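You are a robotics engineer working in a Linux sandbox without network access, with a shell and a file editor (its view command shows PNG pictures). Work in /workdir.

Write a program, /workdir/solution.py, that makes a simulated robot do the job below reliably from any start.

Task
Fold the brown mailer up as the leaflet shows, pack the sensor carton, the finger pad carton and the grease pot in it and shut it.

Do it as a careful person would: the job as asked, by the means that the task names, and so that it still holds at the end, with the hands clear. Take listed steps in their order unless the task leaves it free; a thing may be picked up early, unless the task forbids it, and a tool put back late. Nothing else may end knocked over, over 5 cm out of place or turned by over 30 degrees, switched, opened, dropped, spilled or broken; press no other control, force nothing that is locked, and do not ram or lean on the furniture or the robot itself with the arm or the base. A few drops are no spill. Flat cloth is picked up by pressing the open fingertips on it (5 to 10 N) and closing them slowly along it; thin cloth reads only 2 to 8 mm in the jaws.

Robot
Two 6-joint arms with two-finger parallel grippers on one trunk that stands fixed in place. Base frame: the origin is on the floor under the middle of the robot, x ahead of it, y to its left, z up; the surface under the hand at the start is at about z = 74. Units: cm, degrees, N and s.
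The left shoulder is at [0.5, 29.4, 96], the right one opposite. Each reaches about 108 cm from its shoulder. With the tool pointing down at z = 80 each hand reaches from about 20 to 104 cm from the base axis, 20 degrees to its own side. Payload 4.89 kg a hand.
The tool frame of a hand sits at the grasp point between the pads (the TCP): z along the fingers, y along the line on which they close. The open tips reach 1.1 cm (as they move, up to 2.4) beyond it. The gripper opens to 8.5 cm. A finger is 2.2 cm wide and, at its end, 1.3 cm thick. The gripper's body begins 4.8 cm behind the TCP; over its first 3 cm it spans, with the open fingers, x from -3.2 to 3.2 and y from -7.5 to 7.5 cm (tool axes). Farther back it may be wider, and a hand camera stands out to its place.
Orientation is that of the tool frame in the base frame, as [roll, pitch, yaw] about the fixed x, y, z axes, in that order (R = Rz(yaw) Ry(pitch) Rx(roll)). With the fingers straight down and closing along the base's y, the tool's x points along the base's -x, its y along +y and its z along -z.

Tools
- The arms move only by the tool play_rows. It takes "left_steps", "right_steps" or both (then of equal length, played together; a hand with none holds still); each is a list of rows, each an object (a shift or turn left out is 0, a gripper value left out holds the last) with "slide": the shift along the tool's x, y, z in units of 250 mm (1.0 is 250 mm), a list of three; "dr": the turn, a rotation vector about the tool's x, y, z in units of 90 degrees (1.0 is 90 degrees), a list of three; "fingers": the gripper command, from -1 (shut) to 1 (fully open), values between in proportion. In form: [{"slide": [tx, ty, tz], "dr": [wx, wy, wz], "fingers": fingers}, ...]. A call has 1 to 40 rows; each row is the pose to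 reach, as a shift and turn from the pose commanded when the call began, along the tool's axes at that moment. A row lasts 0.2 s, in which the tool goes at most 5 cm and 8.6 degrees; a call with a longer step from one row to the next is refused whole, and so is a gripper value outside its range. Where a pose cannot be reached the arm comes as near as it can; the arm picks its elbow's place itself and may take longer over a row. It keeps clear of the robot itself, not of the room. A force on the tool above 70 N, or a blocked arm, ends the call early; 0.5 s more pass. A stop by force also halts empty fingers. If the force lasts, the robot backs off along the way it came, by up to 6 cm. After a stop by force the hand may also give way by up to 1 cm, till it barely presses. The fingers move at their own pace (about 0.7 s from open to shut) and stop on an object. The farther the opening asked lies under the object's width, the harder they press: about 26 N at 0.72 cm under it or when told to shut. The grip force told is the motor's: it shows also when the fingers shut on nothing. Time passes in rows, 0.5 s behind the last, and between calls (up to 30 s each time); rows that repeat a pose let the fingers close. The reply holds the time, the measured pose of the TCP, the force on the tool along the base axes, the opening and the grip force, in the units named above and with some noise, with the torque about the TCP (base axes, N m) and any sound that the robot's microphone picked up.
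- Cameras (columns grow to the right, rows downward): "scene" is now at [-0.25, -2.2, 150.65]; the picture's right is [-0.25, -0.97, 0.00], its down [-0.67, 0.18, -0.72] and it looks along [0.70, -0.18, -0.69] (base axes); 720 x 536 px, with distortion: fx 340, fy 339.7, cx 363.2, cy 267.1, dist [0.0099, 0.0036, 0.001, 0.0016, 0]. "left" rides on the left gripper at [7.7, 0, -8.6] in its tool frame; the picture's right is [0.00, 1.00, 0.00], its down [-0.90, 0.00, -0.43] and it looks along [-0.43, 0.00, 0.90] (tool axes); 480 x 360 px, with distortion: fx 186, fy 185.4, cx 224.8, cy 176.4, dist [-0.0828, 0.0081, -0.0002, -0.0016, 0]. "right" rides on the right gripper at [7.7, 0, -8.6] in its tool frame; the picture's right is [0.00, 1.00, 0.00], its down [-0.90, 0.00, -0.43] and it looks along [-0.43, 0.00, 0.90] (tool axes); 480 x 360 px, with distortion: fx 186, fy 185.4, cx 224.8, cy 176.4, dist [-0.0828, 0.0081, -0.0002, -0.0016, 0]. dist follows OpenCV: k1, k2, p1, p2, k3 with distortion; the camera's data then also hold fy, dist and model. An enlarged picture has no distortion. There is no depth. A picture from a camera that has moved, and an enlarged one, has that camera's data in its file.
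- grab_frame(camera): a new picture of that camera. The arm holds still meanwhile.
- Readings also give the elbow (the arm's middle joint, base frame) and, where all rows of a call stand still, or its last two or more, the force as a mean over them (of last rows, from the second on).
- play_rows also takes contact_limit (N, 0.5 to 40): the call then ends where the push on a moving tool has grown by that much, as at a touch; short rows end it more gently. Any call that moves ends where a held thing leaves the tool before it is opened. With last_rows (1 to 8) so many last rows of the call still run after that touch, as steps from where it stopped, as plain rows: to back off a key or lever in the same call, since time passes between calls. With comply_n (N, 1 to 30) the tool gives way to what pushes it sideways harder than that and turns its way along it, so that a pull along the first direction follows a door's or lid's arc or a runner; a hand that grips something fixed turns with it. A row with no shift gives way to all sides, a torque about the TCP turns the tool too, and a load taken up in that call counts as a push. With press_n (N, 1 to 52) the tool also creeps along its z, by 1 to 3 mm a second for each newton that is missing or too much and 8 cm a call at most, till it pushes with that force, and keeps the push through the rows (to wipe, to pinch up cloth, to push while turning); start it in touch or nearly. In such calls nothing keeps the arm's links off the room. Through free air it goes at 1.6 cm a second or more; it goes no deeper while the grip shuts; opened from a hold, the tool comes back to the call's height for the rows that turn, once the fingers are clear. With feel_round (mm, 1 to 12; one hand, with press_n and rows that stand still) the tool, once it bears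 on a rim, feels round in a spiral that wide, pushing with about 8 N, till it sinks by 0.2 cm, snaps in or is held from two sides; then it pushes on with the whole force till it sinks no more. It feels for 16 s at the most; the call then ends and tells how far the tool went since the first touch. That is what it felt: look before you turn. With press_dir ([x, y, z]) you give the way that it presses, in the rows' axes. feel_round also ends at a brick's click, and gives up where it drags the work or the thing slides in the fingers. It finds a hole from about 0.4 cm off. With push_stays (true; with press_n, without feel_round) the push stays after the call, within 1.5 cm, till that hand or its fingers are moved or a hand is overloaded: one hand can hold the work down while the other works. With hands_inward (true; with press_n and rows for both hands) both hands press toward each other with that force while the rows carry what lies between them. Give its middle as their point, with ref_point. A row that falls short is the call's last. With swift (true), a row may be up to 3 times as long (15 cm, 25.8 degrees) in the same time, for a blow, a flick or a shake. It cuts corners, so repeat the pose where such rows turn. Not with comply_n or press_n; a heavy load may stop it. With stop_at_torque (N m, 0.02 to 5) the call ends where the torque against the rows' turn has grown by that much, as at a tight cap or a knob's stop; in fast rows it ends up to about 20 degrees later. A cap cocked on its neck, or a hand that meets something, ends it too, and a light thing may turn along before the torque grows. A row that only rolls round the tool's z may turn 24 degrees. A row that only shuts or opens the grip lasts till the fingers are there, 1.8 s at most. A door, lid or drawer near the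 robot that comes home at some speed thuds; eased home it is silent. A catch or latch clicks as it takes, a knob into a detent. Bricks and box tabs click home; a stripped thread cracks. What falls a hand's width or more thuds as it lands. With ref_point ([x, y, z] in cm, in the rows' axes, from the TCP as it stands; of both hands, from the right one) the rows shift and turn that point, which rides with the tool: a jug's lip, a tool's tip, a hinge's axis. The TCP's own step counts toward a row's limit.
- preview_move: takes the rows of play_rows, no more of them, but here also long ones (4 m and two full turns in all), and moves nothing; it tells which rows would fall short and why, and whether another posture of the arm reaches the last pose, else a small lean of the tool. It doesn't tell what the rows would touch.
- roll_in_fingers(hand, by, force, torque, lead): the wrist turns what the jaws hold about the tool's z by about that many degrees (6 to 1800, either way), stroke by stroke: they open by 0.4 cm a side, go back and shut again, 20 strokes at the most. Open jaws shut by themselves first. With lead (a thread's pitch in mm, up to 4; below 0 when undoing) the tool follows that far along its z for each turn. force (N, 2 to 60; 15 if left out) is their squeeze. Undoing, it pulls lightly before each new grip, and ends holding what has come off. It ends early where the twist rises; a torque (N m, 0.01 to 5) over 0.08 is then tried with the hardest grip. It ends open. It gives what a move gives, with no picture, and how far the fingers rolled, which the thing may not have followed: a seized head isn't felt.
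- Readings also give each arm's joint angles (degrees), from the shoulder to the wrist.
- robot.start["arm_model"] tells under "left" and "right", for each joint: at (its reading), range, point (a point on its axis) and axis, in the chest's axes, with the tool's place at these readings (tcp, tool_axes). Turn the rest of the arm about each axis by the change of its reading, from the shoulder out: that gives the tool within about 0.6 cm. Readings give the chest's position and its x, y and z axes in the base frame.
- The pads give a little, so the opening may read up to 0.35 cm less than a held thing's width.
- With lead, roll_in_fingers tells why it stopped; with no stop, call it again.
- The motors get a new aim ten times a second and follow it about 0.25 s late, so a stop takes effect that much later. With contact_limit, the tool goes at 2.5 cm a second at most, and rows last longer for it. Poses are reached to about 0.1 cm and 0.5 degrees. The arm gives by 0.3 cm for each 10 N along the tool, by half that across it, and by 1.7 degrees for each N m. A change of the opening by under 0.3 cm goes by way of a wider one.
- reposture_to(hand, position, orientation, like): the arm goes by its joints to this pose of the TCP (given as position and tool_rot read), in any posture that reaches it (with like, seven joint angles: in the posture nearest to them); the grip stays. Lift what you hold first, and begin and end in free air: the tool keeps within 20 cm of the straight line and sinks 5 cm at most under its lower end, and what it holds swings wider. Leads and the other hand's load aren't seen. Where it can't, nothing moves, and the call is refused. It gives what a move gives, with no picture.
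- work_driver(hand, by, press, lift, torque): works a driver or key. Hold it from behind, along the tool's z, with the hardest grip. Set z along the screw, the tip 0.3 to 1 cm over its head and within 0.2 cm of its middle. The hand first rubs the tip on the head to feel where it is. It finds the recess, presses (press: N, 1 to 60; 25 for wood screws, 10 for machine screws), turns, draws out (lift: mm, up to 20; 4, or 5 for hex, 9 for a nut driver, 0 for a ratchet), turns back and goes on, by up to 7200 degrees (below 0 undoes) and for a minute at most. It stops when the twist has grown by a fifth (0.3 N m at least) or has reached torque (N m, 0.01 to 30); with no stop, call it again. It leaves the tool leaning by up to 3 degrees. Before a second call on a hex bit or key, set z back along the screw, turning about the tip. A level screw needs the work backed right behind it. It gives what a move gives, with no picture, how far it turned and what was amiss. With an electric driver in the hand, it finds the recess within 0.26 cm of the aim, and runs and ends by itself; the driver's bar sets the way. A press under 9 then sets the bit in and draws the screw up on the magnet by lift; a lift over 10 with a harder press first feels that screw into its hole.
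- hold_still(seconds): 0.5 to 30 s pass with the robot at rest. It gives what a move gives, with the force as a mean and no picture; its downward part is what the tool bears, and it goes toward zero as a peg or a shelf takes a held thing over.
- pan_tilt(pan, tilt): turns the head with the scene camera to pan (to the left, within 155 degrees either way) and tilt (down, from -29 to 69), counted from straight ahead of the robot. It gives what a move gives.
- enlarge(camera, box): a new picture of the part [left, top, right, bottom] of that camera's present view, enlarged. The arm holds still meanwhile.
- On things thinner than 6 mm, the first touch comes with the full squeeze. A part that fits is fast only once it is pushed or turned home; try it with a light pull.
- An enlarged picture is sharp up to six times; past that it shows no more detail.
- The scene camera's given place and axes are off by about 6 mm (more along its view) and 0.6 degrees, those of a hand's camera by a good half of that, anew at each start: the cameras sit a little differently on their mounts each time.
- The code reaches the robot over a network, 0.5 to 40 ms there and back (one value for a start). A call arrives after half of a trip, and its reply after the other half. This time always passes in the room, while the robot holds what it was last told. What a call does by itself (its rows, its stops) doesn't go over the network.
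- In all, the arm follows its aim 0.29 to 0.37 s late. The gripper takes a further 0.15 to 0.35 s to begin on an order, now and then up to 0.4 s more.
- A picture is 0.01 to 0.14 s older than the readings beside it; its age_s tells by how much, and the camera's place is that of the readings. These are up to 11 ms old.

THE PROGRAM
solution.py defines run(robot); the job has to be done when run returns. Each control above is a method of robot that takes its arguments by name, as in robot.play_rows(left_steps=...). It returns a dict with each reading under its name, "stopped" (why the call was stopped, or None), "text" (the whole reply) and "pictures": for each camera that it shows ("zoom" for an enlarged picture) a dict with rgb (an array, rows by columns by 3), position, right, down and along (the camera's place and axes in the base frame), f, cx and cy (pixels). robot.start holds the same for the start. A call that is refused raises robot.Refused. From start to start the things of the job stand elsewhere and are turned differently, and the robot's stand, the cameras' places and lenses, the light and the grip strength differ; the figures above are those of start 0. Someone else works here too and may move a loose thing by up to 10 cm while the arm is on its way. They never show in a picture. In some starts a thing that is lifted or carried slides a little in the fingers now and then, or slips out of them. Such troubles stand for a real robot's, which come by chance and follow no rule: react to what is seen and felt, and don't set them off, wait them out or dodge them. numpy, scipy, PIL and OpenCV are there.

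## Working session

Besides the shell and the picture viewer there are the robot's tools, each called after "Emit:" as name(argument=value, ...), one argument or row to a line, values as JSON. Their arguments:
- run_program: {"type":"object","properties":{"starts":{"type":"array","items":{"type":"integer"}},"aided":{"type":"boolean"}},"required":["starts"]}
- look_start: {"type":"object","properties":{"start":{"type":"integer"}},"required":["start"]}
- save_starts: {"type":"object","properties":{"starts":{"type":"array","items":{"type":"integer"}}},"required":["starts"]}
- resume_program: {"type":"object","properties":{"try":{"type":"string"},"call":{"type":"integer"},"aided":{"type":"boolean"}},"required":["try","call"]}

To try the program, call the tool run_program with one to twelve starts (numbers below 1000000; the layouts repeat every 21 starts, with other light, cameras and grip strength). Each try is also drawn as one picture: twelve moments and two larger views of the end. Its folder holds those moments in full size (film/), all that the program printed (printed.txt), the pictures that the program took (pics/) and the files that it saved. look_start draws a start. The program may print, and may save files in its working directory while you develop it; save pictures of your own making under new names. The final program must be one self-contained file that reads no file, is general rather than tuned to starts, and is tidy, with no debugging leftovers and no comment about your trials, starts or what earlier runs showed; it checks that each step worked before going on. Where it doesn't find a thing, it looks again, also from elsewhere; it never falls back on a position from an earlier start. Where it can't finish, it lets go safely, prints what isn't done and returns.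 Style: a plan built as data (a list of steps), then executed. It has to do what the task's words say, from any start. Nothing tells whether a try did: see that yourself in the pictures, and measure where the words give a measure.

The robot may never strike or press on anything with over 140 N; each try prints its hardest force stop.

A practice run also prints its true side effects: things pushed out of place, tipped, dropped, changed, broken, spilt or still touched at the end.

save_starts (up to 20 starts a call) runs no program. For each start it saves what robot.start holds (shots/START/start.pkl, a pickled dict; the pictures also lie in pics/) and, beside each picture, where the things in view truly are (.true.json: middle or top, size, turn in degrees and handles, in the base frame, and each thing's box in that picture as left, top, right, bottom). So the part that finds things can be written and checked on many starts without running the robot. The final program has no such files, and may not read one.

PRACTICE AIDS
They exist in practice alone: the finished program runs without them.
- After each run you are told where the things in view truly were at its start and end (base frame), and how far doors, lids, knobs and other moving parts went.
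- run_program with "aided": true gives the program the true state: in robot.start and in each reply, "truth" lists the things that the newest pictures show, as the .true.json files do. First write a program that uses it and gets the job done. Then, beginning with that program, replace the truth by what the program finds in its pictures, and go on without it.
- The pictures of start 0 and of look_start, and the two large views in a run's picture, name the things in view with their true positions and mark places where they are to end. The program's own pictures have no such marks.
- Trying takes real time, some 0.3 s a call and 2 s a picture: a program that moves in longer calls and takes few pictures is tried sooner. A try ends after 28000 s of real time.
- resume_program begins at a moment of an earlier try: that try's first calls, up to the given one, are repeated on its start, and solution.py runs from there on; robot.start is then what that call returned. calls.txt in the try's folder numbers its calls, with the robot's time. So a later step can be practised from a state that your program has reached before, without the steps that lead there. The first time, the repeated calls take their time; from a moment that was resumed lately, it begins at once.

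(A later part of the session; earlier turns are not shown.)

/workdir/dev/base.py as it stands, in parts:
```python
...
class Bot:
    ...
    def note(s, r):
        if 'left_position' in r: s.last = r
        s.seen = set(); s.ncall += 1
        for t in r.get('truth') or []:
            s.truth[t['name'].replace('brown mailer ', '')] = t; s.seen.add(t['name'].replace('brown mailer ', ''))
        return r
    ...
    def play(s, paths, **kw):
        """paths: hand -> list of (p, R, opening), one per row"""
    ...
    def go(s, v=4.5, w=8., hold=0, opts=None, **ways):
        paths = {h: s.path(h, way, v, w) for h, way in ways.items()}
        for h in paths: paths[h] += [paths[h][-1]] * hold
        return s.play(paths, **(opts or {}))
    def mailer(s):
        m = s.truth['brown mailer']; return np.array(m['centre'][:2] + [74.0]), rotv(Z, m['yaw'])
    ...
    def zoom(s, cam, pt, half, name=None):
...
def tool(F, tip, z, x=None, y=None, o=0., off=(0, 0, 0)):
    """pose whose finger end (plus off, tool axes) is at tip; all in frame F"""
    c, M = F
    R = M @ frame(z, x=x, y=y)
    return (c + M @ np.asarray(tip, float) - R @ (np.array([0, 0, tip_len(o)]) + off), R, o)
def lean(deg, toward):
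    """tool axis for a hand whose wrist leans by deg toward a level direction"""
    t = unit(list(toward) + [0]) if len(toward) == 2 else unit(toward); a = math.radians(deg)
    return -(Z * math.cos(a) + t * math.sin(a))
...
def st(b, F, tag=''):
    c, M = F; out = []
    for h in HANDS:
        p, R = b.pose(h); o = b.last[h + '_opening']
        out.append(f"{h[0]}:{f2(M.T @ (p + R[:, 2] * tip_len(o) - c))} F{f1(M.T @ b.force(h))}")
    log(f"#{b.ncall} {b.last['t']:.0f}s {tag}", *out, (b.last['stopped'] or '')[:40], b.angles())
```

```bash
cd /workdir; cat >> dev/base.py <<'E'
up = lambda t, d: (t[0] + Z * d, t[1], t[2])
def touch(b, h, depth=3., n=3., way=-Z):
    p, R = b.cmd[h]
    return b.go(v=.15, opts=dict(contact_limit=n), **{h: [(p + way * depth, R)]})
def press(b, h, n):
    touch(b, h); p, R = b.cmd[h]
    return b.go(v=.25, hold=1, **{h: [(p - Z * n / 33, R)]})
E
cat > dev/e4.py <<'E'
def run(robot):
    b=Bot(robot); F=b.mailer(); c,M=F
    H=lambda z: tool(F,[2.,1,z],lean(35,[1,0]),x=[1,0,0],off=(1.1,0,0),o=0.)
    def P(var,phi,r,lam,u=1.,dz=0):
        a=math.radians(phi); tip=[u,-5.1-r*math.cos(a),dz+r*math.sin(a)]
        if var=='x': return tool(F,tip,lean(lam,[0,-1]),x=[0,-1,0],off=(-1.1,0,0))
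        if var=='y': return tool(F,tip,lean(lam,[0,-1]),x=[-1,0,0],off=(0,-.65,0))
        if var=='i': return tool(F,tip,lean(lam,[0,-1]),x=[-1,0,0],off=(0,2.,0),o=4.)
    b.go(right=[up(H(0),20)],left=[up(P('x',0,6.5,0),20)])
    b.go(right=[H(1.)],left=[up(P('x',0,6.5,0),3)],hold=2)
    press(b,'right',35); st(b,F,'press')
    for var,lam in [('x',0),('y',0),('i',3)]:
        F=b.mailer()
        b.go(left=[up(P(var,0,6.,lam),3),up(P(var,0,6.,lam),.7)],hold=3)
        touch(b,'left',n=2); st(b,F,var+' table')
        p,R=b.cmd['left']; dz=p[2]-P(var,0,6.,lam)[0][2]-.03
        b.go(left=[P(var,0,5.5,lam,dz=dz)],v=.2,hold=1); st(b,F,f'dz {dz:.2f}')
        for r in (5.1,4.85):
            b.go(left=[P(var,0,r,lam,dz=dz)],v=.2,hold=1); st(b,F,f'r {r}')
        for a in (4,8,12,16,20):
            b.go(left=[P(var,a,4.85,lam,dz=dz)],v=.2); st(b,F,f'a {a}')
        b.go(left=[P(var,10,4.85,lam,dz=dz),P(var,0,6,lam,dz=.3)],v=.3); st(b,F,'end')
E
./mk dev/base.py dev/kin.py dev/e4.py; python3 dev/fake.py 5
```

```text
CHECK {'gap': 0.00033476148904210135, 'spare': 25.079673761004415, 'roll': 104.27031713187132}
CHECK {'gap': 0.018288448303622307, 'spare': 24.759729198158624, 'roll': 104.23494783264887}
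CHECK {'gap': 0.13225160962567228, 'spare': 24.352649399959283, 'roll': 104.12294000673029}
CHECK {'gap': 0.2421046708878607, 'spare': 24.098267101637354, 'roll': 104.05554909445324}
CHECK {'gap': 0.34630335318211825, 'spare': 24.07192502436729, 'roll': 104.02858673484222}
CHECK {'gap': 0.4808460539585131, 'spare': 24.01972184283045, 'roll': 104.02373701110211}
CHECK {'gap': 0.647232283752887, 'spare': 23.941981314911757, 'roll': 104.01407124479591}
CHECK {'gap': 0.8409587797421028, 'spare': 23.839183806046385, 'roll': 103.99965638659799}
CHECK {'gap': 0.646342957470931, 'spare': 23.803876754339242, 'roll': 104.27031713187132}
CHECK {'gap': 0.8290799525067689, 'spare': 29.237043600412903, 'roll': 105.16164208479852}
CHECK {'gap': 0.5371705158588969, 'spare': 28.87962638579485, 'roll': 105.12164257074521}
CHECK {'gap': 0.34201386189465866, 'spare': 28.471364981400527, 'roll': 104.99505747666264}
CHECK {'gap': 0.237102595116236, 'spare': 28.216254834707485, 'roll': 104.91895868046355}
CHECK {'gap': 0.28461895569012796, 'spare': 28.194634681984837, 'roll': 104.88852557218452}
CHECK {'gap': 0.3958732159323175, 'spare': 28.14690375232494, 'roll': 104.8830523631382}
CHECK {'gap': 0.5238931925664503, 'spare': 28.073363814186436, 'roll': 104.87214468254456}
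CHECK {'gap': 0.6665040234211166, 'spare': 27.974477947382546, 'roll': 104.85587951535169}
CHECK {'gap': 0.8215700178653107, 'spare': 27.850865520200564, 'roll': 104.83437112568538}
CHECK {'gap': 0.5251326354193069, 'spare': 27.939690271759062, 'roll': 105.16164208479852}
dry run ok
```

```bash
cd /workdir; sed -i 's/\[2.,1,z\],lean(35,\[1,0\]),x=\[1,0,0\]/[1.5,2.5,z],lean(35,[1,0.3]),x=[1,0.3,0]/; s/u=1.,dz=0/u=0.-2,dz=0/' dev/e4.py; sed -i 's/u=0.-2/u=2.2/; s/\[1.5,2.5,z\]/[3.,3.,z]/' dev/e4.py; ./mk dev/base.py dev/kin.py dev/e4.py; python3 dev/fake.py 5 | tail -3
```

```text
dry run ok
```

Emit:
run_program(
  starts=[5],
  aided=true,
)

```text
start 5: the program ran to its end; ended at 55 s after 37 calls; force stops 0; side effects: spares box is still touched; picture: runs/007_start5/film.png
truly, at the start (base frame, cm): brown mailer middle [71.0, -1.5, 74.1], turned -127.0 degrees; sensor carton middle [86.0, 23.7, 75.1], turned -8.0 degrees; brown mailer inside top [71.3, -1.7, 74.2], turned -127.0 degrees; finger pad carton middle [95.9, 13.8, 75.0], turned 74.0 degrees; grease pot middle [49.4, -12.4, 75.2], turned -27.0 degrees; brown mailer right inner wall middle [60.7, -15.4, 74.1], turned to -0.0 degrees (shut 90.0, open 0.0); brown mailer right wall top middle [62.3, -13.1, 74.1], turned to -0.0 degrees (shut 90.0, open 0.0); brown mailer right back ear middle [70.4, -14.8, 74.1], turned to 0.0 degrees (shut 90.0, open 0.0); brown mailer right outer wall middle [64.0, -10.9, 74.1], turned to -0.0 degrees (shut 90.0, open 0.0); brown mailer right lid wing middle [77.3, -18.8, 74.1], turned to 0.0 degrees (shut 90.0, open 0.0); brown mailer right front ear middle [58.3, -5.9, 74.1], turned to -0.0 degrees (shut 90.0, open 0.0); brown mailer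 back wall middle [77.1, -6.1, 74.1], turned to -0.0 degrees (shut 90.0, open 0.0); brown mailer lid middle [83.2, -10.6, 74.1], turned to -0.0 degrees (shut 90.0, open 0.0); brown mailer left front ear middle [71.5, 11.9, 74.1], turned to -0.0 degrees (shut 90.0, open 0.0); brown mailer front wall middle [64.8, 3.1, 74.1], turned to 0.0 degrees (shut 90.0, open 0.0); brown mailer tuck flap middle [89.1, -14.9, 74.1], turned to -0.0 degrees (shut 90.0, open 0.0)
truly, at the end (base frame, cm): brown mailer middle [71.7, -1.9, 74.1], turned -127.0 degrees; sensor carton middle [86.0, 23.7, 75.1], turned -8.0 degrees; brown mailer inside top [72.0, -2.1, 74.2], turned -127.0 degrees; finger pad carton middle [95.9, 13.8, 75.0], turned 74.0 degrees; grease pot middle [49.4, -12.4, 75.2], turned -27.0 degrees; brown mailer front wall middle [65.5, 2.7, 74.1], turned to 0.0 degrees (shut 90.0, open 0.0); brown mailer back wall middle [77.9, -6.5, 74.1], turned to 0.0 degrees (shut 90.0, open 0.0); brown mailer right outer wall middle [64.7, -11.3, 74.1], turned to 0.0 degrees (shut 90.0, open 0.0); brown mailer right back ear middle [71.1, -15.2, 74.1], turned to 0.0 degrees (shut 90.0, open 0.0); brown mailer right front ear middle [59.0, -6.2, 74.1], turned to 0.0 degrees (shut 90.0, open 0.0); brown mailer right wall top middle [63.0, -13.5, 74.1], turned to -0.0 degrees (shut 90.0, open 0.0); brown mailer lid middle [83.9, -11.0, 74.1], turned to -0.0 degrees (shut 90.0, open 0.0); brown mailer right inner wall middle [61.4, -15.7, 74.1], turned to -0.0 degrees (shut 90.0, open 0.0); brown mailer left front ear middle [72.2, 11.5, 74.1], turned to 0.0 degrees (shut 90.0, open 0.0); brown mailer right lid wing middle [78.0, -19.2, 74.1], turned to 0.0 degrees (shut 90.0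, open 0.0); brown mailer left outer wall middle [78.7, 7.5, 74.1], turned to 0.0 degrees (shut 90.0, open 0.0)
truly, parts that move: brown mailer right inner wall turns from 90 (shut) to 0 (open) degrees: -0 at the start, -0 to -0 on the way, -0 at the end; brown mailer right wall top turns from 90 (shut) to 0 (open) degrees: -0 at the start, -0 to -0 on the way, -0 at the end; brown mailer right back ear turns from 90 (shut) to 0 (open) degrees: 0 at the start, 0 to 0 on the way, 0 at the end; brown mailer right outer wall turns from 90 (shut) to 0 (open) degrees: -0 at the start, -0 to -0 on the way, 0 at the end; brown mailer right lid wing turns from 90 (shut) to 0 (open) degrees: 0 at the start, 0 to 0 on the way, 0 at the end; brown mailer right front ear turns from 90 (shut) to 0 (open) degrees: -0 at the start, -0 to -0 on the way, 0 at the end; brown mailer back wall turns from 90 (shut) to 0 (open) degrees: -0 at the start, -0 to -0 on the way, 0 at the end; brown mailer lid turns from 90 (shut) to 0 (open) degrees: -0 at the start, -0 to -0 on the way, -0 at the end
```

```bash
cd /workdir; R=$(ls -d runs/* | tail -1); cat $R/log.txt | cut -c1-220
```

```text
#4 9s press l:[2.22 -12.72 2.94] F[0.1 0.2 -0.4] r:[2.06 2.78 0.77] F[1.2 -0.8 20.0]   M=[71.0, -1.5, 74.1] -127.0 t0
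#6 12s x table l:[2.21 -12.28 -0.02] F[-0.4 0.1 0.9] r:[2.07 2.78 0.82] F[0.6 -0.0 1.0] stopped in row 7 (left hand): the force   M=[71.0, -1.5, 74.1] -127.0 t0
#7 14s dz -0.05 l:[2.24 -11.71 0.00] F[0.7 -1.9 3.7] r:[2.07 2.78 0.82] F[-0.7 0.3 1.4]   M=[71.0, -1.5, 74.1] -127.0 t0
#8 15s r 5.1 l:[2.17 -11.27 -0.02] F[-1.9 -2.4 3.1] r:[2.08 2.80 0.82] F[0.9 0.1 2.1]   M=[71.1, -1.6, 74.1] -127.0 t0
#9 16s r 4.85 l:[2.23 -11.00 0.00] F[-0.3 -2.7 3.3] r:[2.07 2.78 0.82] F[-0.8 0.0 2.7]   M=[71.3, -1.7, 74.1] -126.0 t0
#10 17s a 4 l:[2.23 -10.98 0.31] F[-0.6 0.7 -0.5] r:[2.08 2.80 0.82] F[-0.3 0.0 3.0]  FW=1 M=[71.3, -1.7, 74.1] -127.0 t0
#11 18s a 8 l:[2.15 -10.89 0.60] F[0.5 0.4 -0.7] r:[2.09 2.79 0.82] F[0.2 0.4 2.0]  FW=1 M=[71.3, -1.7, 74.1] -127.0 t0
#12 19s a 12 l:[2.25 -10.84 0.95] F[0.5 -0.9 -0.5] r:[2.09 2.79 0.82] F[-0.6 0.2 2.2]  FW=1 M=[71.3, -1.7, 74.1] -127.0 t0
#13 20s a 16 l:[2.19 -10.78 1.27] F[0.1 0.5 1.1] r:[2.09 2.79 0.81] F[-0.1 0.5 2.3]  FW=1 M=[71.3, -1.7, 74.1] -127.0 t0
#14 22s a 20 l:[2.18 -10.61 1.60] F[-0.8 -0.1 0.5] r:[2.09 2.79 0.81] F[0.1 -0.5 2.1]  FW=1 M=[71.3, -1.7, 74.1] -127.0 t0
#15 24s end l:[2.26 -12.10 0.30] F[0.5 0.6 -0.6] r:[2.09 2.79 0.81] F[-0.2 -0.6 1.8]  FW=1 M=[71.3, -1.7, 74.1] -127.0 t0
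#17 29s y table l:[2.29 -10.37 0.18] F[0.2 0.0 0.4] r:[2.11 2.43 0.82] F[-1.0 0.1 1.8] stopped in row 6 (left hand): the force   M=[71.3, -1.7, 74.1] -127.0 t0
#18 31s dz 0.15 l:[2.17 -9.96 0.18] F[0.1 -1.0 0.6] r:[2.13 2.44 0.83] F[0.1 0.1 0.0]   M=[71.4, -1.8, 74.1] -127.0 t0
#19 32s r 5.1 l:[2.16 -9.60 0.18] F[-0.6 -0.7 1.9] r:[2.13 2.44 0.83] F[0.8 -0.4 0.8]   M=[71.5, -1.8, 74.1] -127.0 t0
#20 33s r 4.85 l:[2.13 -9.35 0.18] F[0.3 -1.4 3.6] r:[2.13 2.44 0.83] F[0.1 -0.8 1.0]   M=[71.6, -1.9, 74.1] -127.0 t0
#21 34s a 4 l:[2.10 -9.29 0.52] F[0.2 -0.6 -0.9] r:[2.13 2.44 0.83] F[0.0 -0.2 1.1]   M=[71.6, -1.9, 74.1] -127.0 t0
#22 35s a 8 l:[2.10 -9.31 0.80] F[0.6 -0.4 -0.4] r:[2.13 2.44 0.83] F[0.1 -0.0 0.4]   M=[71.6, -1.9, 74.1] -127.0 t0
#23 36s a 12 l:[2.12 -9.12 1.15] F[0.4 -0.1 -1.5] r:[2.13 2.44 0.83] F[0.0 -0.5 1.1]   M=[71.6, -1.9, 74.1] -127.0 t0
#24 38s a 16 l:[2.12 -9.13 1.52] F[0.6 0.7 0.5] r:[2.13 2.44 0.83] F[-0.0 0.9 0.7]   M=[71.6, -1.9, 74.1] -127.0 t0
#25 38s a 20 l:[2.18 -9.02 1.81] F[-0.0 0.7 0.4] r:[2.13 2.44 0.83] F[0.5 0.5 -0.1]   M=[71.6, -1.9, 74.1] -127.0 t0
#26 41s end l:[2.04 -10.41 0.28] F[0.8 -0.0 0.2] r:[2.13 2.44 0.83] F[0.3 -0.2 0.8]   M=[71.6, -1.9, 74.1] -127.0 t0
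#28 44s i table l:[2.10 -13.09 0.22] F[-0.5 -0.0 -0.3] r:[2.16 2.08 0.83] F[0.1 -0.6 1.0] stopped in row 5 (left hand): the force   M=[71.7, -1.9, 74.1] -127.0 t0
#29 45s dz 0.30 l:[2.17 -12.64 0.28] F[-0.4 0.1 1.3] r:[2.15 2.08 0.83] F[0.5 -0.2 1.4]   M=[71.7, -1.9, 74.1] -127.0 t0
#30 47s r 5.1 l:[2.23 -12.22 0.25] F[-1.1 -0.6 2.8] r:[2.15 2.08 0.83] F[-0.1 -0.4 -0.3]   M=[71.7, -1.9, 74.1] -127.0 t0
#31 48s r 4.85 l:[2.18 -11.99 0.29] F[0.5 0.0 0.0] r:[2.15 2.08 0.83] F[-0.5 -0.1 0.4]   M=[71.7, -1.9, 74.1] -127.0 t0
#32 49s a 4 l:[2.23 -11.94 0.56] F[0.6 0.3 -0.1] r:[2.15 2.08 0.83] F[0.5 0.0 0.3]   M=[71.7, -1.9, 74.1] -127.0 t0
#33 50s a 8 l:[2.14 -11.87 0.88] F[-0.1 -0.1 -0.1] r:[2.15 2.08 0.83] F[0.2 -0.9 0.7]   M=[71.7, -1.9, 74.1] -127.0 t0
#34 51s a 12 l:[2.15 -11.90 1.17] F[-0.1 -0.3 0.0] r:[2.15 2.08 0.83] F[0.6 -0.4 0.5]   M=[71.7, -1.9, 74.1] -127.0 t0
#35 52s a 16 l:[2.15 -11.73 1.57] F[0.2 0.8 0.7] r:[2.15 2.08 0.83] F[-0.2 -0.3 0.5]   M=[71.7, -1.9, 74.1] -127.0 t0
#36 53s a 20 l:[2.19 -11.57 1.90] F[0.5 -0.1 -0.2] r:[2.15 2.08 0.83] F[0.3 0.9 0.2]   M=[71.7, -1.9, 74.1] -127.0 t0
#37 55s end l:[2.19 -13.07 0.25] F[-0.8 0.8 0.8] r:[2.15 2.08 0.83] F[0.3 -0.2 -0.5]   M=[71.7, -1.9, 74.1] -127.0 t0
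```

```bash
cd /workdir; cat >> dev/base.py <<'E'
def press(b, h, n):
    touch(b, h); p, R = b.cmd[h]
    return b.go(hold=6, opts=dict(press_n=n, push_stays=True, press_dir=(R.T @ -Z).tolist()), **{h: [(p, R)]})
E
sed -i 's/off=(0,-.65,0)/off=(0,.65,0)/; s/off=(0,2.,0)/off=(0,-2.,0)/' dev/e4.py;  ./mk dev/base.py dev/kin.py dev/e4.py; python3 dev/fake.py 5 | tail -3
```

```text
dry run ok
```

Emit:
run_program(
  starts=[5],
  aided=true,
)

```text
start 5: the program ran to its end; ended at 58 s after 37 calls; force stops 0; side effects: spares box is still touched; spares box front is still touched; picture: runs/008_start5/film.png
truly, at the start (base frame, cm): brown mailer middle [71.0, -1.5, 74.1], turned -127.0 degrees; sensor carton middle [86.0, 23.7, 75.1], turned -8.0 degrees; brown mailer inside top [71.3, -1.7, 74.2], turned -127.0 degrees; finger pad carton middle [95.9, 13.8, 75.0], turned 74.0 degrees; grease pot middle [49.4, -12.4, 75.2], turned -27.0 degrees; brown mailer right inner wall middle [60.7, -15.4, 74.1], turned to -0.0 degrees (shut 90.0, open 0.0); brown mailer right wall top middle [62.3, -13.1, 74.1], turned to -0.0 degrees (shut 90.0, open 0.0); brown mailer right back ear middle [70.4, -14.8, 74.1], turned to 0.0 degrees (shut 90.0, open 0.0); brown mailer right outer wall middle [64.0, -10.9, 74.1], turned to -0.0 degrees (shut 90.0, open 0.0); brown mailer right lid wing middle [77.3, -18.8, 74.1], turned to 0.0 degrees (shut 90.0, open 0.0); brown mailer right front ear middle [58.3, -5.9, 74.1], turned to -0.0 degrees (shut 90.0, open 0.0); brown mailer back wall middle [77.1, -6.1, 74.1], turned to -0.0 degrees (shut 90.0, open 0.0); brown mailer lid middle [83.2, -10.6, 74.1], turned to -0.0 degrees (shut 90.0, open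 0.0); brown mailer left front ear middle [71.5, 11.9, 74.1], turned to -0.0 degrees (shut 90.0, open 0.0); brown mailer front wall middle [64.8, 3.1, 74.1], turned to 0.0 degrees (shut 90.0, open 0.0); brown mailer tuck flap middle [89.1, -14.9, 74.1], turned to -0.0 degrees (shut 90.0, open 0.0)
truly, at the end (base frame, cm): brown mailer middle [71.3, -1.6, 74.1], turned -126.0 degrees; sensor carton middle [86.0, 23.7, 75.1], turned -8.0 degrees; brown mailer inside top [71.7, -1.8, 74.2], turned -126.0 degrees; finger pad carton middle [95.9, 13.8, 75.0], turned 74.0 degrees; grease pot middle [49.4, -12.4, 75.2], turned -27.0 degrees; brown mailer front wall middle [65.2, 2.9, 74.4], turned to 6.7 degrees (shut 90.0, open 0.0); brown mailer back wall middle [77.6, -6.2, 74.1], turned to 0.1 degrees (shut 90.0, open 0.0); brown mailer right back ear middle [70.9, -15.0, 74.1], turned to 0.1 degrees (shut 90.0, open 0.0); brown mailer right outer wall middle [64.4, -11.0, 74.1], turned to 0.1 degrees (shut 90.0, open 0.0); brown mailer right front ear middle [58.7, -6.1, 74.4], turned to 0.0 degrees (shut 90.0, open 0.0); brown mailer right wall top middle [62.8, -13.3, 74.1], turned to -0.0 degrees (shut 90.0, open 0.0); brown mailer lid middle [83.7, -10.7, 74.1], turned to -0.0 degrees (shut 90.0, open 0.0); brown mailer left front ear middle [71.8, 11.7, 74.4], turned to -0.0 degrees (shut 90.0, open 0.0); brown mailer right lid wing middle [77.8, -18.9, 74.1], turned to 0.0 degrees (shut 90.0, open 0.0); brown mailer right inner wall middle [61.1, -15.6, 74.1], turned to -0.0 degrees (shut 90.0, open 0.0); brown mailer left back ear middle [83.9, 2.8, 74.1], turned to 0.0 degrees (shut 90.0, open 0.0)
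truly, parts that move: brown mailer right inner wall turns from 90 (shut) to 0 (open) degrees: -0 at the start, -0 to -0 on the way, -0 at the end; brown mailer right wall top turns from 90 (shut) to 0 (open) degrees: -0 at the start, -0 to -0 on the way, -0 at the end; brown mailer right back ear turns from 90 (shut) to 0 (open) degrees: 0 at the start, 0 to 0.1 on the way, 0.1 at the end; brown mailer right outer wall turns from 90 (shut) to 0 (open) degrees: -0 at the start, -0 to 0.1 on the way, 0.1 at the end; brown mailer right lid wing turns from 90 (shut) to 0 (open) degrees: 0 at the start, 0 to 0 on the way, 0 at the end; brown mailer right front ear turns from 90 (shut) to 0 (open) degrees: -0 at the start, -0 to -0 on the way, 0 at the end; brown mailer back wall turns from 90 (shut) to 0 (open) degrees: -0 at the start, -0 to 0.1 on the way, 0.1 at the end; brown mailer lid turns from 90 (shut) to 0 (open) degrees: -0 at the start, -0 to -0 on the way, -0 at the end
```

```bash
cd /workdir; R=$(ls -d runs/* | tail -1); cat $R/log.txt | sed -E 's/ r:\[[^]]*\]//; s/stopped in.*force//' | cut -c1-220
```

```text
#4 9s press l:[2.23 -12.72 3.00] F[-0.7 -0.4 -0.4] F[5.0 -6.3 35.4]   M=[71.0, -1.5, 74.1] -126.0 t0
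#6 14s x table l:[2.22 -12.14 -0.02] F[0.4 -1.1 0.6] F[5.5 -5.2 35.7]    M=[71.0, -1.5, 74.1] -126.0 t0
#7 15s dz -0.05 l:[2.14 -11.77 -0.01] F[-0.4 0.1 1.1] F[4.0 -4.6 34.9]   M=[71.0, -1.5, 74.1] -126.0 t0
#8 16s r 5.1 l:[2.14 -11.42 -0.01] F[-0.5 -5.1 2.1] F[4.6 -5.1 35.3]   M=[71.0, -1.5, 74.1] -126.0 t0
#9 18s r 4.85 l:[2.15 -11.41 0.00] F[-0.9 -10.4 4.0] F[4.1 -5.1 34.1]   M=[71.0, -1.5, 74.1] -126.0 t0
#10 18s a 4 l:[2.16 -11.36 0.11] F[-2.2 -8.5 -0.4] F[4.3 -3.7 34.5]  FW=1 M=[71.0, -1.5, 74.1] -126.0 t0
#11 20s a 8 l:[2.18 -11.35 0.48] F[-1.0 -7.9 -1.0] F[3.4 -4.1 34.1]  FW=5 M=[71.0, -1.5, 74.1] -126.0 t0
#12 21s a 12 l:[2.18 -11.28 0.76] F[-0.1 -7.6 -0.8] F[4.0 -3.5 34.8]  FW=9 M=[71.1, -1.5, 74.1] -126.0 t0
#13 22s a 16 l:[2.17 -11.22 1.14] F[-1.3 -9.1 0.4] F[3.8 -4.2 34.4]  FW=13 M=[71.1, -1.5, 74.1] -126.0 t0
#14 23s a 20 l:[2.17 -11.15 1.40] F[0.5 -8.0 -0.2] F[3.2 -2.6 33.9]  FW=16 M=[71.1, -1.5, 74.1] -126.0 t0
#15 25s end l:[2.17 -12.20 0.30] F[0.2 -0.7 0.2] F[3.8 -2.7 34.2]  FW=2 M=[71.1, -1.5, 74.1] -126.0 t0
#17 31s y table l:[2.15 -11.78 0.00] F[-0.5 2.2 1.4] F[3.7 -2.6 34.2]   FW=2 M=[71.1, -1.5, 74.1] -126.0 t0
#18 32s dz -0.03 l:[2.22 -11.39 -0.01] F[-0.3 -5.4 3.3] F[3.2 -2.2 34.0]  FW=2 M=[71.1, -1.5, 74.1] -126.0 t0
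#19 34s r 5.1 l:[2.24 -11.28 -0.02] F[-1.4 -12.7 5.2] F[1.9 -1.3 33.5]  FW=2 M=[71.1, -1.5, 74.1] -126.0 t0
#20 35s r 4.85 l:[2.22 -11.15 -0.02] F[-1.0 -18.2 7.1] F[3.3 0.5 33.0]  FW=2 M=[71.2, -1.6, 74.1] -126.0 t0
#21 36s a 4 l:[2.21 -11.07 0.05] F[-0.5 -14.7 0.6] F[3.6 1.5 34.2]  FW=3 M=[71.3, -1.6, 74.1] -126.0 t0
#22 37s a 8 l:[2.21 -11.01 0.51] F[-1.4 -13.2 1.5] F[3.2 2.8 35.6]  FW=8 M=[71.3, -1.6, 74.1] -126.0 t0
#23 38s a 12 l:[2.21 -10.95 0.81] F[0.9 -12.5 1.3] F[2.2 2.4 34.5]  FW=11 M=[71.3, -1.6, 74.1] -126.0 t0
#24 39s a 16 l:[2.20 -10.85 1.16] F[0.2 -13.9 1.9] F[2.8 2.6 34.7]  FW=15 M=[71.3, -1.6, 74.1] -126.0 t0
#25 40s a 20 l:[2.19 -10.73 1.53] F[0.7 -11.9 2.2] F[2.1 2.7 35.2]  FW=20 M=[71.3, -1.6, 74.1] -126.0 t0
#26 42s end l:[2.17 -11.70 0.26] F[-0.6 -0.3 0.3] F[2.1 1.0 35.6]  FW=6 M=[71.3, -1.6, 74.1] -126.0 t0
#28 46s i table l:[2.22 -9.07 0.27] F[-0.1 -1.2 1.7] F[2.2 2.6 35.0]   FW=2 M=[71.3, -1.6, 74.1] -126.0 t0
#29 47s dz 0.13 l:[2.12 -8.59 0.28] F[-1.2 -0.5 1.3] F[2.6 2.7 34.7]  FW=2 M=[71.3, -1.6, 74.1] -126.0 t0
#30 49s r 5.1 l:[2.18 -8.25 0.27] F[-0.0 -1.4 0.7] F[1.9 2.0 36.0]  FW=3 M=[71.3, -1.6, 74.1] -126.0 t0
#31 50s r 4.85 l:[2.20 -8.17 0.26] F[-0.8 -6.7 3.3] F[3.3 3.0 34.1]  FW=3 M=[71.3, -1.6, 74.1] -126.0 t0
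#32 51s a 4 l:[2.19 -8.19 0.34] F[0.6 -1.7 0.3] F[1.6 2.4 34.7] stopped in row 2 (left hand): the held t FW=4 M=[71.3, -1.6, 74.1] -126.0 t0
#33 52s a 8 l:[2.15 -8.10 0.82] F[1.6 -6.8 -0.2] F[1.5 3.7 34.8]  FW=9 M=[71.3, -1.6, 74.1] -126.0 t0
#34 53s a 12 l:[2.17 -8.04 1.19] F[0.6 -6.3 0.1] F[2.8 2.4 35.0]  FW=14 M=[71.3, -1.6, 74.1] -126.0 t0
#35 54s a 16 l:[2.17 -7.94 1.57] F[1.3 -6.1 0.1] F[2.2 2.3 35.6]  FW=18 M=[71.3, -1.6, 74.1] -126.0 t0
#36 56s a 20 l:[2.20 -7.82 1.85] F[0.6 -7.5 0.0] F[1.9 2.4 34.6]  FW=21 M=[71.3, -1.6, 74.1] -126.0 t0
#37 58s end l:[2.19 -9.05 0.41] F[0.3 -0.3 0.6] F[1.7 2.0 34.4]  FW=7 M=[71.3, -1.6, 74.1] -126.0 t0
```

```bash
cd /workdir; cat > dev/e5.py <<'E'
def run(robot):
    b=Bot(robot); F=b.mailer(); c,M=F
    H=lambda z: tool(F,[5.,3,z],lean(38,[1,0.5]),x=[1,0.5,0],off=(1.1,0,0),o=0.)
    def P(phi,r,lam,u=0.,dz=0):
        a=math.radians(phi); tip=[u,-5.1-r*math.cos(a),dz+r*math.sin(a)]
        return tool(F,tip,lean(lam,[0,-1]),x=[0,-1,0],off=(-1.1,0,0))
    P0=P
    b.go(right=[up(H(0),20)],left=[up(P(0,6.5,0),20)])
    b.go(right=[H(1.)],left=[up(P(0,6.5,0),3)],hold=2)
    press(b,'right',35); st(b,F,'press')
    P=lambda phi,r,lam,u=2.3,dz=0: P0(phi,r,lam,u,dz)
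    b.go(left=[P(0,6,0,dz=.5),P(0,5.6,0,dz=-.03),P(0,4.8,0,dz=-.03)],v=.25,hold=1); st(b,F,'in')
    b.play({'left':[P(a,4.8,a*.7) for a in range(3,46,3)]}); st(b,F,'45')
    b.go(left=[P(35,4.8,30),P(20,5.5,30),P(10,6.5,30)],v=.5,hold=2); st(b,F,'released')
    b.go(left=[P(12,5,35),P(25,4,35)],v=.5)
    lam=lambda a:min(35,max(10,100-a))
    P=lambda phi,r,lam,u=-3,dz=0: P0(phi,r,lam,u,dz)
    b.go(left=[P(15,4,35)],v=.5)
    for top,wait in [(60,0),(75,0),(90,0),(90,0),(90,10),(105,0),(120,0),(135,0)]:
        b.go(left=[P(a,4,lam(a)) for a in range(30,top+1,5)],v=.8,hold=4); st(b,F,f'top {top}')
        if wait: b.note(robot.hold_still(seconds=wait)); st(b,F,'held')
        b.go(left=[P(a,4,lam(a)) for a in range(top,max(20,top-60),-5)],v=.8,hold=0); st(b,F,f'   back')
        b.note(robot.hold_still(seconds=5)); st(b,F,'   later')
    b.note(robot.hold_still(seconds=30)); st(b,F,'later')
    b.zoom('scene',c,20,'a')
E
./mk dev/base.py dev/kin.py dev/e5.py; python3 dev/fake.py 5 | tail -3
```

```text
dry run ok
```

Emit:
run_program(
  starts=[5],
  aided=true,
)

```text
start 5: the program ran to its end; ended at 170 s after 37 calls; force stops 0; side effects: spares box is still touched; spares box front is still touched; picture: runs/009_start5/film.png
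truly, at the start (base frame, cm): brown mailer middle [71.0, -1.5, 74.1], turned -127.0 degrees; sensor carton middle [86.0, 23.7, 75.1], turned -8.0 degrees; brown mailer inside top [71.3, -1.7, 74.2], turned -127.0 degrees; finger pad carton middle [95.9, 13.8, 75.0], turned 74.0 degrees; grease pot middle [49.4, -12.4, 75.2], turned -27.0 degrees; brown mailer right inner wall middle [60.7, -15.4, 74.1], turned to -0.0 degrees (shut 90.0, open 0.0); brown mailer right wall top middle [62.3, -13.1, 74.1], turned to -0.0 degrees (shut 90.0, open 0.0); brown mailer right back ear middle [70.4, -14.8, 74.1], turned to 0.0 degrees (shut 90.0, open 0.0); brown mailer right outer wall middle [64.0, -10.9, 74.1], turned to -0.0 degrees (shut 90.0, open 0.0); brown mailer right lid wing middle [77.3, -18.8, 74.1], turned to 0.0 degrees (shut 90.0, open 0.0); brown mailer right front ear middle [58.3, -5.9, 74.1], turned to -0.0 degrees (shut 90.0, open 0.0); brown mailer back wall middle [77.1, -6.1, 74.1], turned to -0.0 degrees (shut 90.0, open 0.0); brown mailer lid middle [83.2, -10.6, 74.1], turned to -0.0 degrees (shut 90.0, open 0.0); brown mailer left front ear middle [71.5, 11.9, 74.1], turned to -0.0 degrees (shut 90.0, open 0.0); brown mailer front wall middle [64.8, 3.1, 74.1], turned to 0.0 degrees (shut 90.0, open 0.0); brown mailer tuck flap middle [89.1, -14.9, 74.1], turned to -0.0 degrees (shut 90.0, open 0.0)
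truly, at the end (base frame, cm): brown mailer middle [71.3, -1.5, 74.1], turned -127.0 degrees; sensor carton middle [86.0, 23.7, 75.1], turned -8.0 degrees; brown mailer inside top [71.6, -1.8, 74.2], turned -127.0 degrees; finger pad carton middle [95.9, 13.8, 75.0], turned 74.0 degrees; grease pot middle [49.4, -12.4, 75.2], turned -27.0 degrees; brown mailer front wall middle [66.8, 1.9, 76.6], turned to 77.2 degrees (shut 90.0, open 0.0); brown mailer right back ear middle [70.7, -14.9, 74.1], turned to 0.1 degrees (shut 90.0, open 0.0); brown mailer right outer wall middle [64.3, -10.9, 74.1], turned to 0.1 degrees (shut 90.0, open 0.0); brown mailer back wall middle [77.5, -6.2, 74.1], turned to 0.1 degrees (shut 90.0, open 0.0); brown mailer left front ear middle [73.4, 10.7, 76.5], turned to -0.0 degrees (shut 90.0, open 0.0); brown mailer right wall top middle [62.6, -13.2, 74.1], turned to -0.0 degrees (shut 90.0, open 0.0); brown mailer right front ear middle [60.2, -7.0, 76.5], turned to 0.0 degrees (shut 90.0, open 0.0); brown mailer right inner wall middle [60.9, -15.4, 74.1], turned to -0.0 degrees (shut 90.0, open 0.0); brown mailer left outer wall middle [78.3, 7.8, 74.1], turned to 0.1 degrees (shut 90.0, open 0.0); brown mailer right lid wing middle [77.5, -18.9, 74.1], turned to 0.0 degrees (shut 90.0, open 0.0); brown mailer lid middle [83.5, -10.7, 74.1], turned to -0.1 degrees (shut 90.0, open 0.0)
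truly, parts that move: brown mailer right inner wall turns from 90 (shut) to 0 (open) degrees: -0 at the start, -0 to -0 on the way, -0 at the end; brown mailer right wall top turns from 90 (shut) to 0 (open) degrees: -0 at the start, -0 to -0 on the way, -0 at the end; brown mailer right back ear turns from 90 (shut) to 0 (open) degrees: 0 at the start, 0 to 0.1 on the way, 0.1 at the end; brown mailer right outer wall turns from 90 (shut) to 0 (open) degrees: -0 at the start, -0 to 0.1 on the way, 0.1 at the end; brown mailer right lid wing turns from 90 (shut) to 0 (open) degrees: 0 at the start, 0 to 0 on the way, 0 at the end; brown mailer right front ear turns from 90 (shut) to 0 (open) degrees: -0 at the start, -0 to -0 on the way, 0 at the end; brown mailer back wall turns from 90 (shut) to 0 (open) degrees: -0 at the start, -0 to 0.1 on the way, 0.1 at the end; brown mailer lid turns from 90 (shut) to 0 (open) degrees: -0 at the start, -0.1 to -0 on the way, -0.1 at the end
```

```bash
cd /workdir; R=$(ls -d runs/* | tail -1); cat $R/log.txt | sed -E 's/ r:\[[^]]*\] F\[[^]]*\]//; s/stopped in.*force//; s/ M=.*//' | cut -c1-220
```

```text
#4 9s press l:[0.08 -12.73 2.97] F[-0.2 0.7 -0.2]  
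#5 14s in l:[2.35 -11.35 0.01] F[-0.1 -9.7 3.9]  
#6 18s 45 l:[2.30 -9.70 2.96] F[-0.4 -7.7 3.4]  FW=42
#7 22s released l:[2.35 -12.45 0.54] F[0.8 -1.0 1.5]  FW=17
#10 30s top 60 l:[-2.99 -8.07 2.66] F[0.4 -1.8 -1.8]  FW=56
#11 32s    back l:[-2.96 -9.61 0.95] F[0.2 -0.3 0.6]  FW=30
#12 37s    later l:[-2.95 -9.61 0.95] F[-0.6 -1.2 -0.2]  FW=30
#13 41s top 75 l:[-3.01 -7.11 3.18] F[-0.8 -2.4 -1.9]  FW=72
#14 44s    back l:[-2.91 -9.63 0.95] F[1.2 -0.6 -0.7]  FW=36
#15 49s    later l:[-2.91 -9.63 0.95] F[0.5 -0.3 0.3]  FW=36
#16 53s top 90 l:[-3.02 -6.20 3.72] F[-1.9 -2.1 -1.3]  FW=88
#17 56s    back l:[-2.99 -9.23 1.50] F[-0.3 -0.6 0.0]  FW=45
#18 62s    later l:[-2.94 -9.28 1.56] F[-0.4 -0.1 0.8]  FW=45
#19 66s top 90 l:[-2.99 -6.19 3.73] F[-0.3 -1.2 -1.1]  FW=88
#20 69s    back l:[-2.98 -9.25 1.54] F[-0.5 0.4 -0.3]  FW=47
#21 74s    later l:[-2.97 -9.24 1.55] F[-0.7 -0.2 -0.2]  FW=47
#22 78s top 90 l:[-2.99 -6.18 3.71] F[-0.4 -3.3 -0.4]  FW=88
#23 89s held l:[-2.98 -6.17 3.71] F[-1.3 -1.5 -0.5]  FW=88
#24 92s    back l:[-2.96 -9.25 1.54] F[-0.3 0.2 0.4]  FW=51
#25 98s    later l:[-2.96 -9.25 1.55] F[-0.7 0.2 0.4]  FW=51
#26 102s top 105 l:[-2.98 -5.16 3.60] F[-1.3 -1.0 1.5]  FW=103
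#27 105s    back l:[-2.95 -8.49 2.29] F[0.0 -0.4 -0.6]  FW=56
#28 111s    later l:[-2.95 -8.48 2.30] F[0.3 -0.4 -0.5]  FW=56
#29 116s top 120 l:[-2.98 -4.16 3.26] F[-0.6 -1.9 2.1]  FW=119
#30 119s    back l:[-2.97 -7.60 2.93] F[-0.1 -0.1 0.2]  FW=64
#31 125s    later l:[-2.97 -7.60 2.91] F[0.4 -0.3 0.6]  FW=64
#32 131s top 135 l:[-2.95 -3.43 2.61] F[0.4 -1.0 2.6]  FW=134
#33 134s    back l:[-2.96 -6.82 3.46] F[0.7 -1.4 -0.2]  FW=77
#34 140s    later l:[-2.94 -6.82 3.44] F[-0.5 -0.6 0.8]  FW=77
#35 170s later l:[-2.94 -6.82 3.44] F[0.2 0.4 0.2]  FW=77
```

```bash
cd /workdir; cat > dev/e6.py <<'E'
def run(robot):
    b=Bot(robot); F=b.mailer(); c,M=F
    H=lambda z: tool(F,[6.,3,z],lean(38,[1,0.5]),x=[1,0.5,0],off=(1.1,0,0),o=0.)
    def P0(phi,r,lam,u=0.,dz=0):
        a=math.radians(phi); tip=[u,-5.1-r*math.cos(a),dz+r*math.sin(a)]
        return tool(F,tip,lean(lam,[0,-1]),x=[0,-1,0],off=(-1.1,0,0))
    P=P0
    b.go(right=[up(H(0),20)],left=[up(P(0,6.5,0),20)])
    b.go(right=[H(1.)],left=[up(P(0,6.5,0),3)],hold=2)
    press(b,'right',35); st(b,F,'press')
    P=lambda phi,r,lam,u=2.8,dz=0: P0(phi,r,lam,u,dz)
    b.go(left=[P(0,6,0,dz=.5),P(0,5.6,0,dz=-.03),P(0,4.8,0,dz=-.03)],v=.25,hold=1); st(b,F,'in')
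    b.play({'left':[P(a,4.8,a*.7) for a in range(3,46,3)]}); st(b,F,'45')
    b.go(left=[P(35,4.8,30),P(20,5.5,30),P(10,6.5,30)],v=.5,hold=2); st(b,F,'released')
    b.go(left=[P(12,5,35),P(25,4,35)],v=.5)
    lam=lambda a:min(35,max(10,100-a))
    P=lambda phi,r,lam,u=-3,dz=0: P0(phi,r,lam,u,dz)
    b.go(left=[P(15,4,35)],v=.5)
    b.go(left=[P(a,4,lam(a)) for a in range(30,141,10)],v=.8)
    for top,wait in [(150,0),(160,0),(170,0),(178,0),(178,20)]:
        b.go(left=[P(a,4,lam(a)) for a in list(range(70,top,10))+[top]],v=.8,hold=4); st(b,F,f'top {top}')
        if wait: b.note(robot.hold_still(seconds=wait)); st(b,F,'held')
        b.go(left=[P(a,4,lam(a)) for a in range(top,59,-10)],v=.8,hold=0); st(b,F,f'   back')
    b.zoom('scene',c,20,'a')
    b.note(robot.hold_still(seconds=30)); st(b,F,'later')
    # bend it back from the inside
    def Q(phi,r=4):
        a=math.radians(phi); return tool(F,[-3,-5.1-r*math.cos(a),r*math.sin(a)],lean(10,[0,-1]),x=[0,-1,0],off=(1.1,0,0))
    b.go(left=[up(P(60,4,10),5),up(Q(130),5),Q(130)],v=2)
    for low in (80,65,50,30):
        b.go(left=[Q(a) for a in list(range(120,low,-10))+[low]],v=.8,hold=3); st(b,F,f'low {low}')
        b.go(left=[Q(a) for a in range(low,125,10)],v=.8); st(b,F,f'   back')
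E
./mk dev/base.py dev/kin.py dev/e6.py; python3 dev/fake.py 5 | tail -3
```

```text
dry run ok
```

Emit:
run_program(
  starts=[5],
  aided=true,
)

```text
start 5: the program ran to its end; ended at 144 s after 33 calls; force stops 0; side effects: spares box is still touched; picture: runs/010_start5/film.png
truly, at the start (base frame, cm): brown mailer middle [71.0, -1.5, 74.1], turned -127.0 degrees; sensor carton middle [86.0, 23.7, 75.1], turned -8.0 degrees; brown mailer inside top [71.3, -1.7, 74.2], turned -127.0 degrees; finger pad carton middle [95.9, 13.8, 75.0], turned 74.0 degrees; grease pot middle [49.4, -12.4, 75.2], turned -27.0 degrees; brown mailer right inner wall middle [60.7, -15.4, 74.1], turned to -0.0 degrees (shut 90.0, open 0.0); brown mailer right wall top middle [62.3, -13.1, 74.1], turned to -0.0 degrees (shut 90.0, open 0.0); brown mailer right back ear middle [70.4, -14.8, 74.1], turned to 0.0 degrees (shut 90.0, open 0.0); brown mailer right outer wall middle [64.0, -10.9, 74.1], turned to -0.0 degrees (shut 90.0, open 0.0); brown mailer right lid wing middle [77.3, -18.8, 74.1], turned to 0.0 degrees (shut 90.0, open 0.0); brown mailer right front ear middle [58.3, -5.9, 74.1], turned to -0.0 degrees (shut 90.0, open 0.0); brown mailer back wall middle [77.1, -6.1, 74.1], turned to -0.0 degrees (shut 90.0, open 0.0); brown mailer lid middle [83.2, -10.6, 74.1], turned to -0.0 degrees (shut 90.0, open 0.0); brown mailer left front ear middle [71.5, 11.9, 74.1], turned to -0.0 degrees (shut 90.0, open 0.0); brown mailer front wall middle [64.8, 3.1, 74.1], turned to 0.0 degrees (shut 90.0, open 0.0); brown mailer tuck flap middle [89.1, -14.9, 74.1], turned to -0.0 degrees (shut 90.0, open 0.0)
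truly, at the end (base frame, cm): brown mailer middle [70.8, -1.3, 74.1], turned -125.0 degrees; sensor carton middle [86.0, 23.7, 75.1], turned -8.0 degrees; brown mailer inside top [71.1, -1.5, 74.2], turned -125.0 degrees; finger pad carton middle [95.9, 13.8, 75.0], turned 74.0 degrees; grease pot middle [49.4, -12.4, 75.2], turned -27.0 degrees; brown mailer front wall middle [65.6, 2.4, 76.4], turned to 61.3 degrees (shut 90.0, open 0.0); brown mailer right outer wall middle [64.0, -10.8, 74.1], turned to 0.2 degrees (shut 90.0, open 0.0); brown mailer right back ear middle [70.6, -14.6, 74.1], turned to 0.2 degrees (shut 90.0, open 0.0); brown mailer back wall middle [77.1, -5.7, 74.1], turned to 0.2 degrees (shut 90.0, open 0.0); brown mailer right wall top middle [62.4, -13.1, 74.1], turned to -0.0 degrees (shut 90.0, open 0.0); brown mailer left front ear middle [71.9, 11.5, 76.1], turned to -7.8 degrees (shut 90.0, open 0.0); brown mailer left outer wall middle [77.6, 8.3, 74.1], turned to 0.1 degrees (shut 90.0, open 0.0); brown mailer right front ear middle [59.1, -6.5, 76.1], turned to -7.6 degrees (shut 90.0, open 0.0); brown mailer right inner wall middle [60.8, -15.4, 74.1], turned to -0.0 degrees (shut 90.0, open 0.0); brown mailer right lid wing middle [77.5, -18.5, 74.1], turned to 0.0 degrees (shut 90.0, open 0.0); brown mailer left wall top middle [79.2, 10.6, 74.1], turned to -0.0 degrees (shut 90.0, open 0.0)
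truly, parts that move: brown mailer right inner wall turns from 90 (shut) to 0 (open) degrees: -0 at the start, -0 to -0 on the way, -0 at the end; brown mailer right wall top turns from 90 (shut) to 0 (open) degrees: -0 at the start, -0 to -0 on the way, -0 at the end; brown mailer right back ear turns from 90 (shut) to 0 (open) degrees: 0 at the start, 0 to 0.2 on the way, 0.2 at the end; brown mailer right outer wall turns from 90 (shut) to 0 (open) degrees: -0 at the start, -0 to 0.2 on the way, 0.2 at the end; brown mailer right lid wing turns from 90 (shut) to 0 (open) degrees: 0 at the start, 0 to 0 on the way, 0 at the end; brown mailer right front ear turns from 90 (shut) to 0 (open) degrees: -0 at the start, -82 to -0 on the way, -7.6 at the end; brown mailer back wall turns from 90 (shut) to 0 (open) degrees: -0 at the start, -0 to 5.6 on the way, 0.2 at the end; brown mailer lid turns from 90 (shut) to 0 (open) degrees: -0 at the start, -0.1 to -0 on the way, -0 at the end
```

```bash
cd /workdir; R=$(ls -d runs/* | tail -1); cat $R/log.txt | sed -E 's/ r:\[[^]]*\] F\[[^]]*\]//; s/stopped in.*force//; s/ M=.*//' | cut -c1-220
```

```text
#4 9s press l:[0.05 -12.72 3.01] F[-0.2 0.7 -0.2]  
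#5 15s in l:[2.78 -11.34 0.01] F[0.1 -9.1 3.9]  
#6 18s 45 l:[2.77 -9.72 2.93] F[-0.2 -6.8 2.7]  FW=42
#7 21s released l:[2.78 -12.47 0.56] F[0.1 0.5 -0.2]  FW=17
#11 35s top 150 l:[-2.97 -2.82 2.00] F[-0.0 -4.3 6.5]  FW=147 LFE=-20 RFE=-20
#12 39s    back l:[-2.95 -7.95 2.77] F[0.1 0.9 -0.6]  FW=79 LFE=-6 RFE=-6
#13 43s top 160 l:[-2.95 -2.49 1.45] F[0.5 -4.9 6.9]  FW=156 LFE=-50 RFE=-50
#14 47s    back l:[-3.04 -7.91 2.82] F[0.3 -0.1 -0.3]  FW=86 LFE=-25 RFE=-25
#15 51s top 170 l:[-2.94 -2.33 0.96] F[0.7 -9.0 13.7]  FW=164 LFE=-76 RFE=-76
#16 55s    back l:[-3.03 -7.97 2.79] F[0.4 -0.2 0.0]  FW=92 LFE=-37 RFE=-37
#17 59s top 178 l:[-2.98 -2.34 0.85] F[0.1 -12.2 21.7]  FW=165 LFE=-79 RFE=-79
#18 63s    back l:[-3.01 -7.47 3.00] F[0.1 0.8 -0.1]  FW=96 LFE=-41 RFE=-41
#19 67s top 178 l:[-2.96 -2.33 0.85] F[2.4 -11.2 21.1]  FW=165 LFE=-79 RFE=-79
#20 87s held l:[-3.00 -2.21 0.84] F[1.1 -7.2 21.0]  FW=165 LFE=-82 RFE=-82
#21 91s    back l:[-2.99 -7.50 3.05] F[-0.2 -0.1 0.0]  FW=99 LFE=-47 RFE=-47
#24 122s later l:[-2.98 -7.49 3.07] F[-0.6 0.0 0.0]  FW=99 LFE=-47 RFE=-47
#26 127s low 80 l:[-2.97 -4.32 4.35] F[3.0 8.6 4.1]  BW=2 FW=76 LFE=-46 RFE=-48
#27 128s    back l:[-3.03 -1.99 3.50] F[0.7 0.6 0.0]  FW=84 LFE=-46 RFE=-47
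#28 131s low 65 l:[-3.02 -5.02 4.61] F[0.1 16.5 13.8]  BW=4 FW=65 LFE=-45 RFE=-47
#29 133s    back l:[-2.91 -2.31 3.77] F[0.0 0.0 0.3]  FW=83 LFE=-43 RFE=-44
#30 136s low 50 l:[-3.05 -5.73 4.71] F[0.4 16.9 25.0]  BW=6 FW=58 LFE=-42 RFE=-43
#31 138s    back l:[-2.98 -1.97 3.59] F[-0.1 0.4 -0.2]  FW=80 LFE=-22 RFE=-24
#32 141s low 30 l:[-2.99 -7.48 2.17] F[-0.6 0.6 0.2]  FW=30 LFE=-2 RFE=-2
#33 144s    back l:[-2.95 -1.97 3.49] F[-0.1 0.4 0.1]  FW=61 LFE=-8 RFE=-8
```

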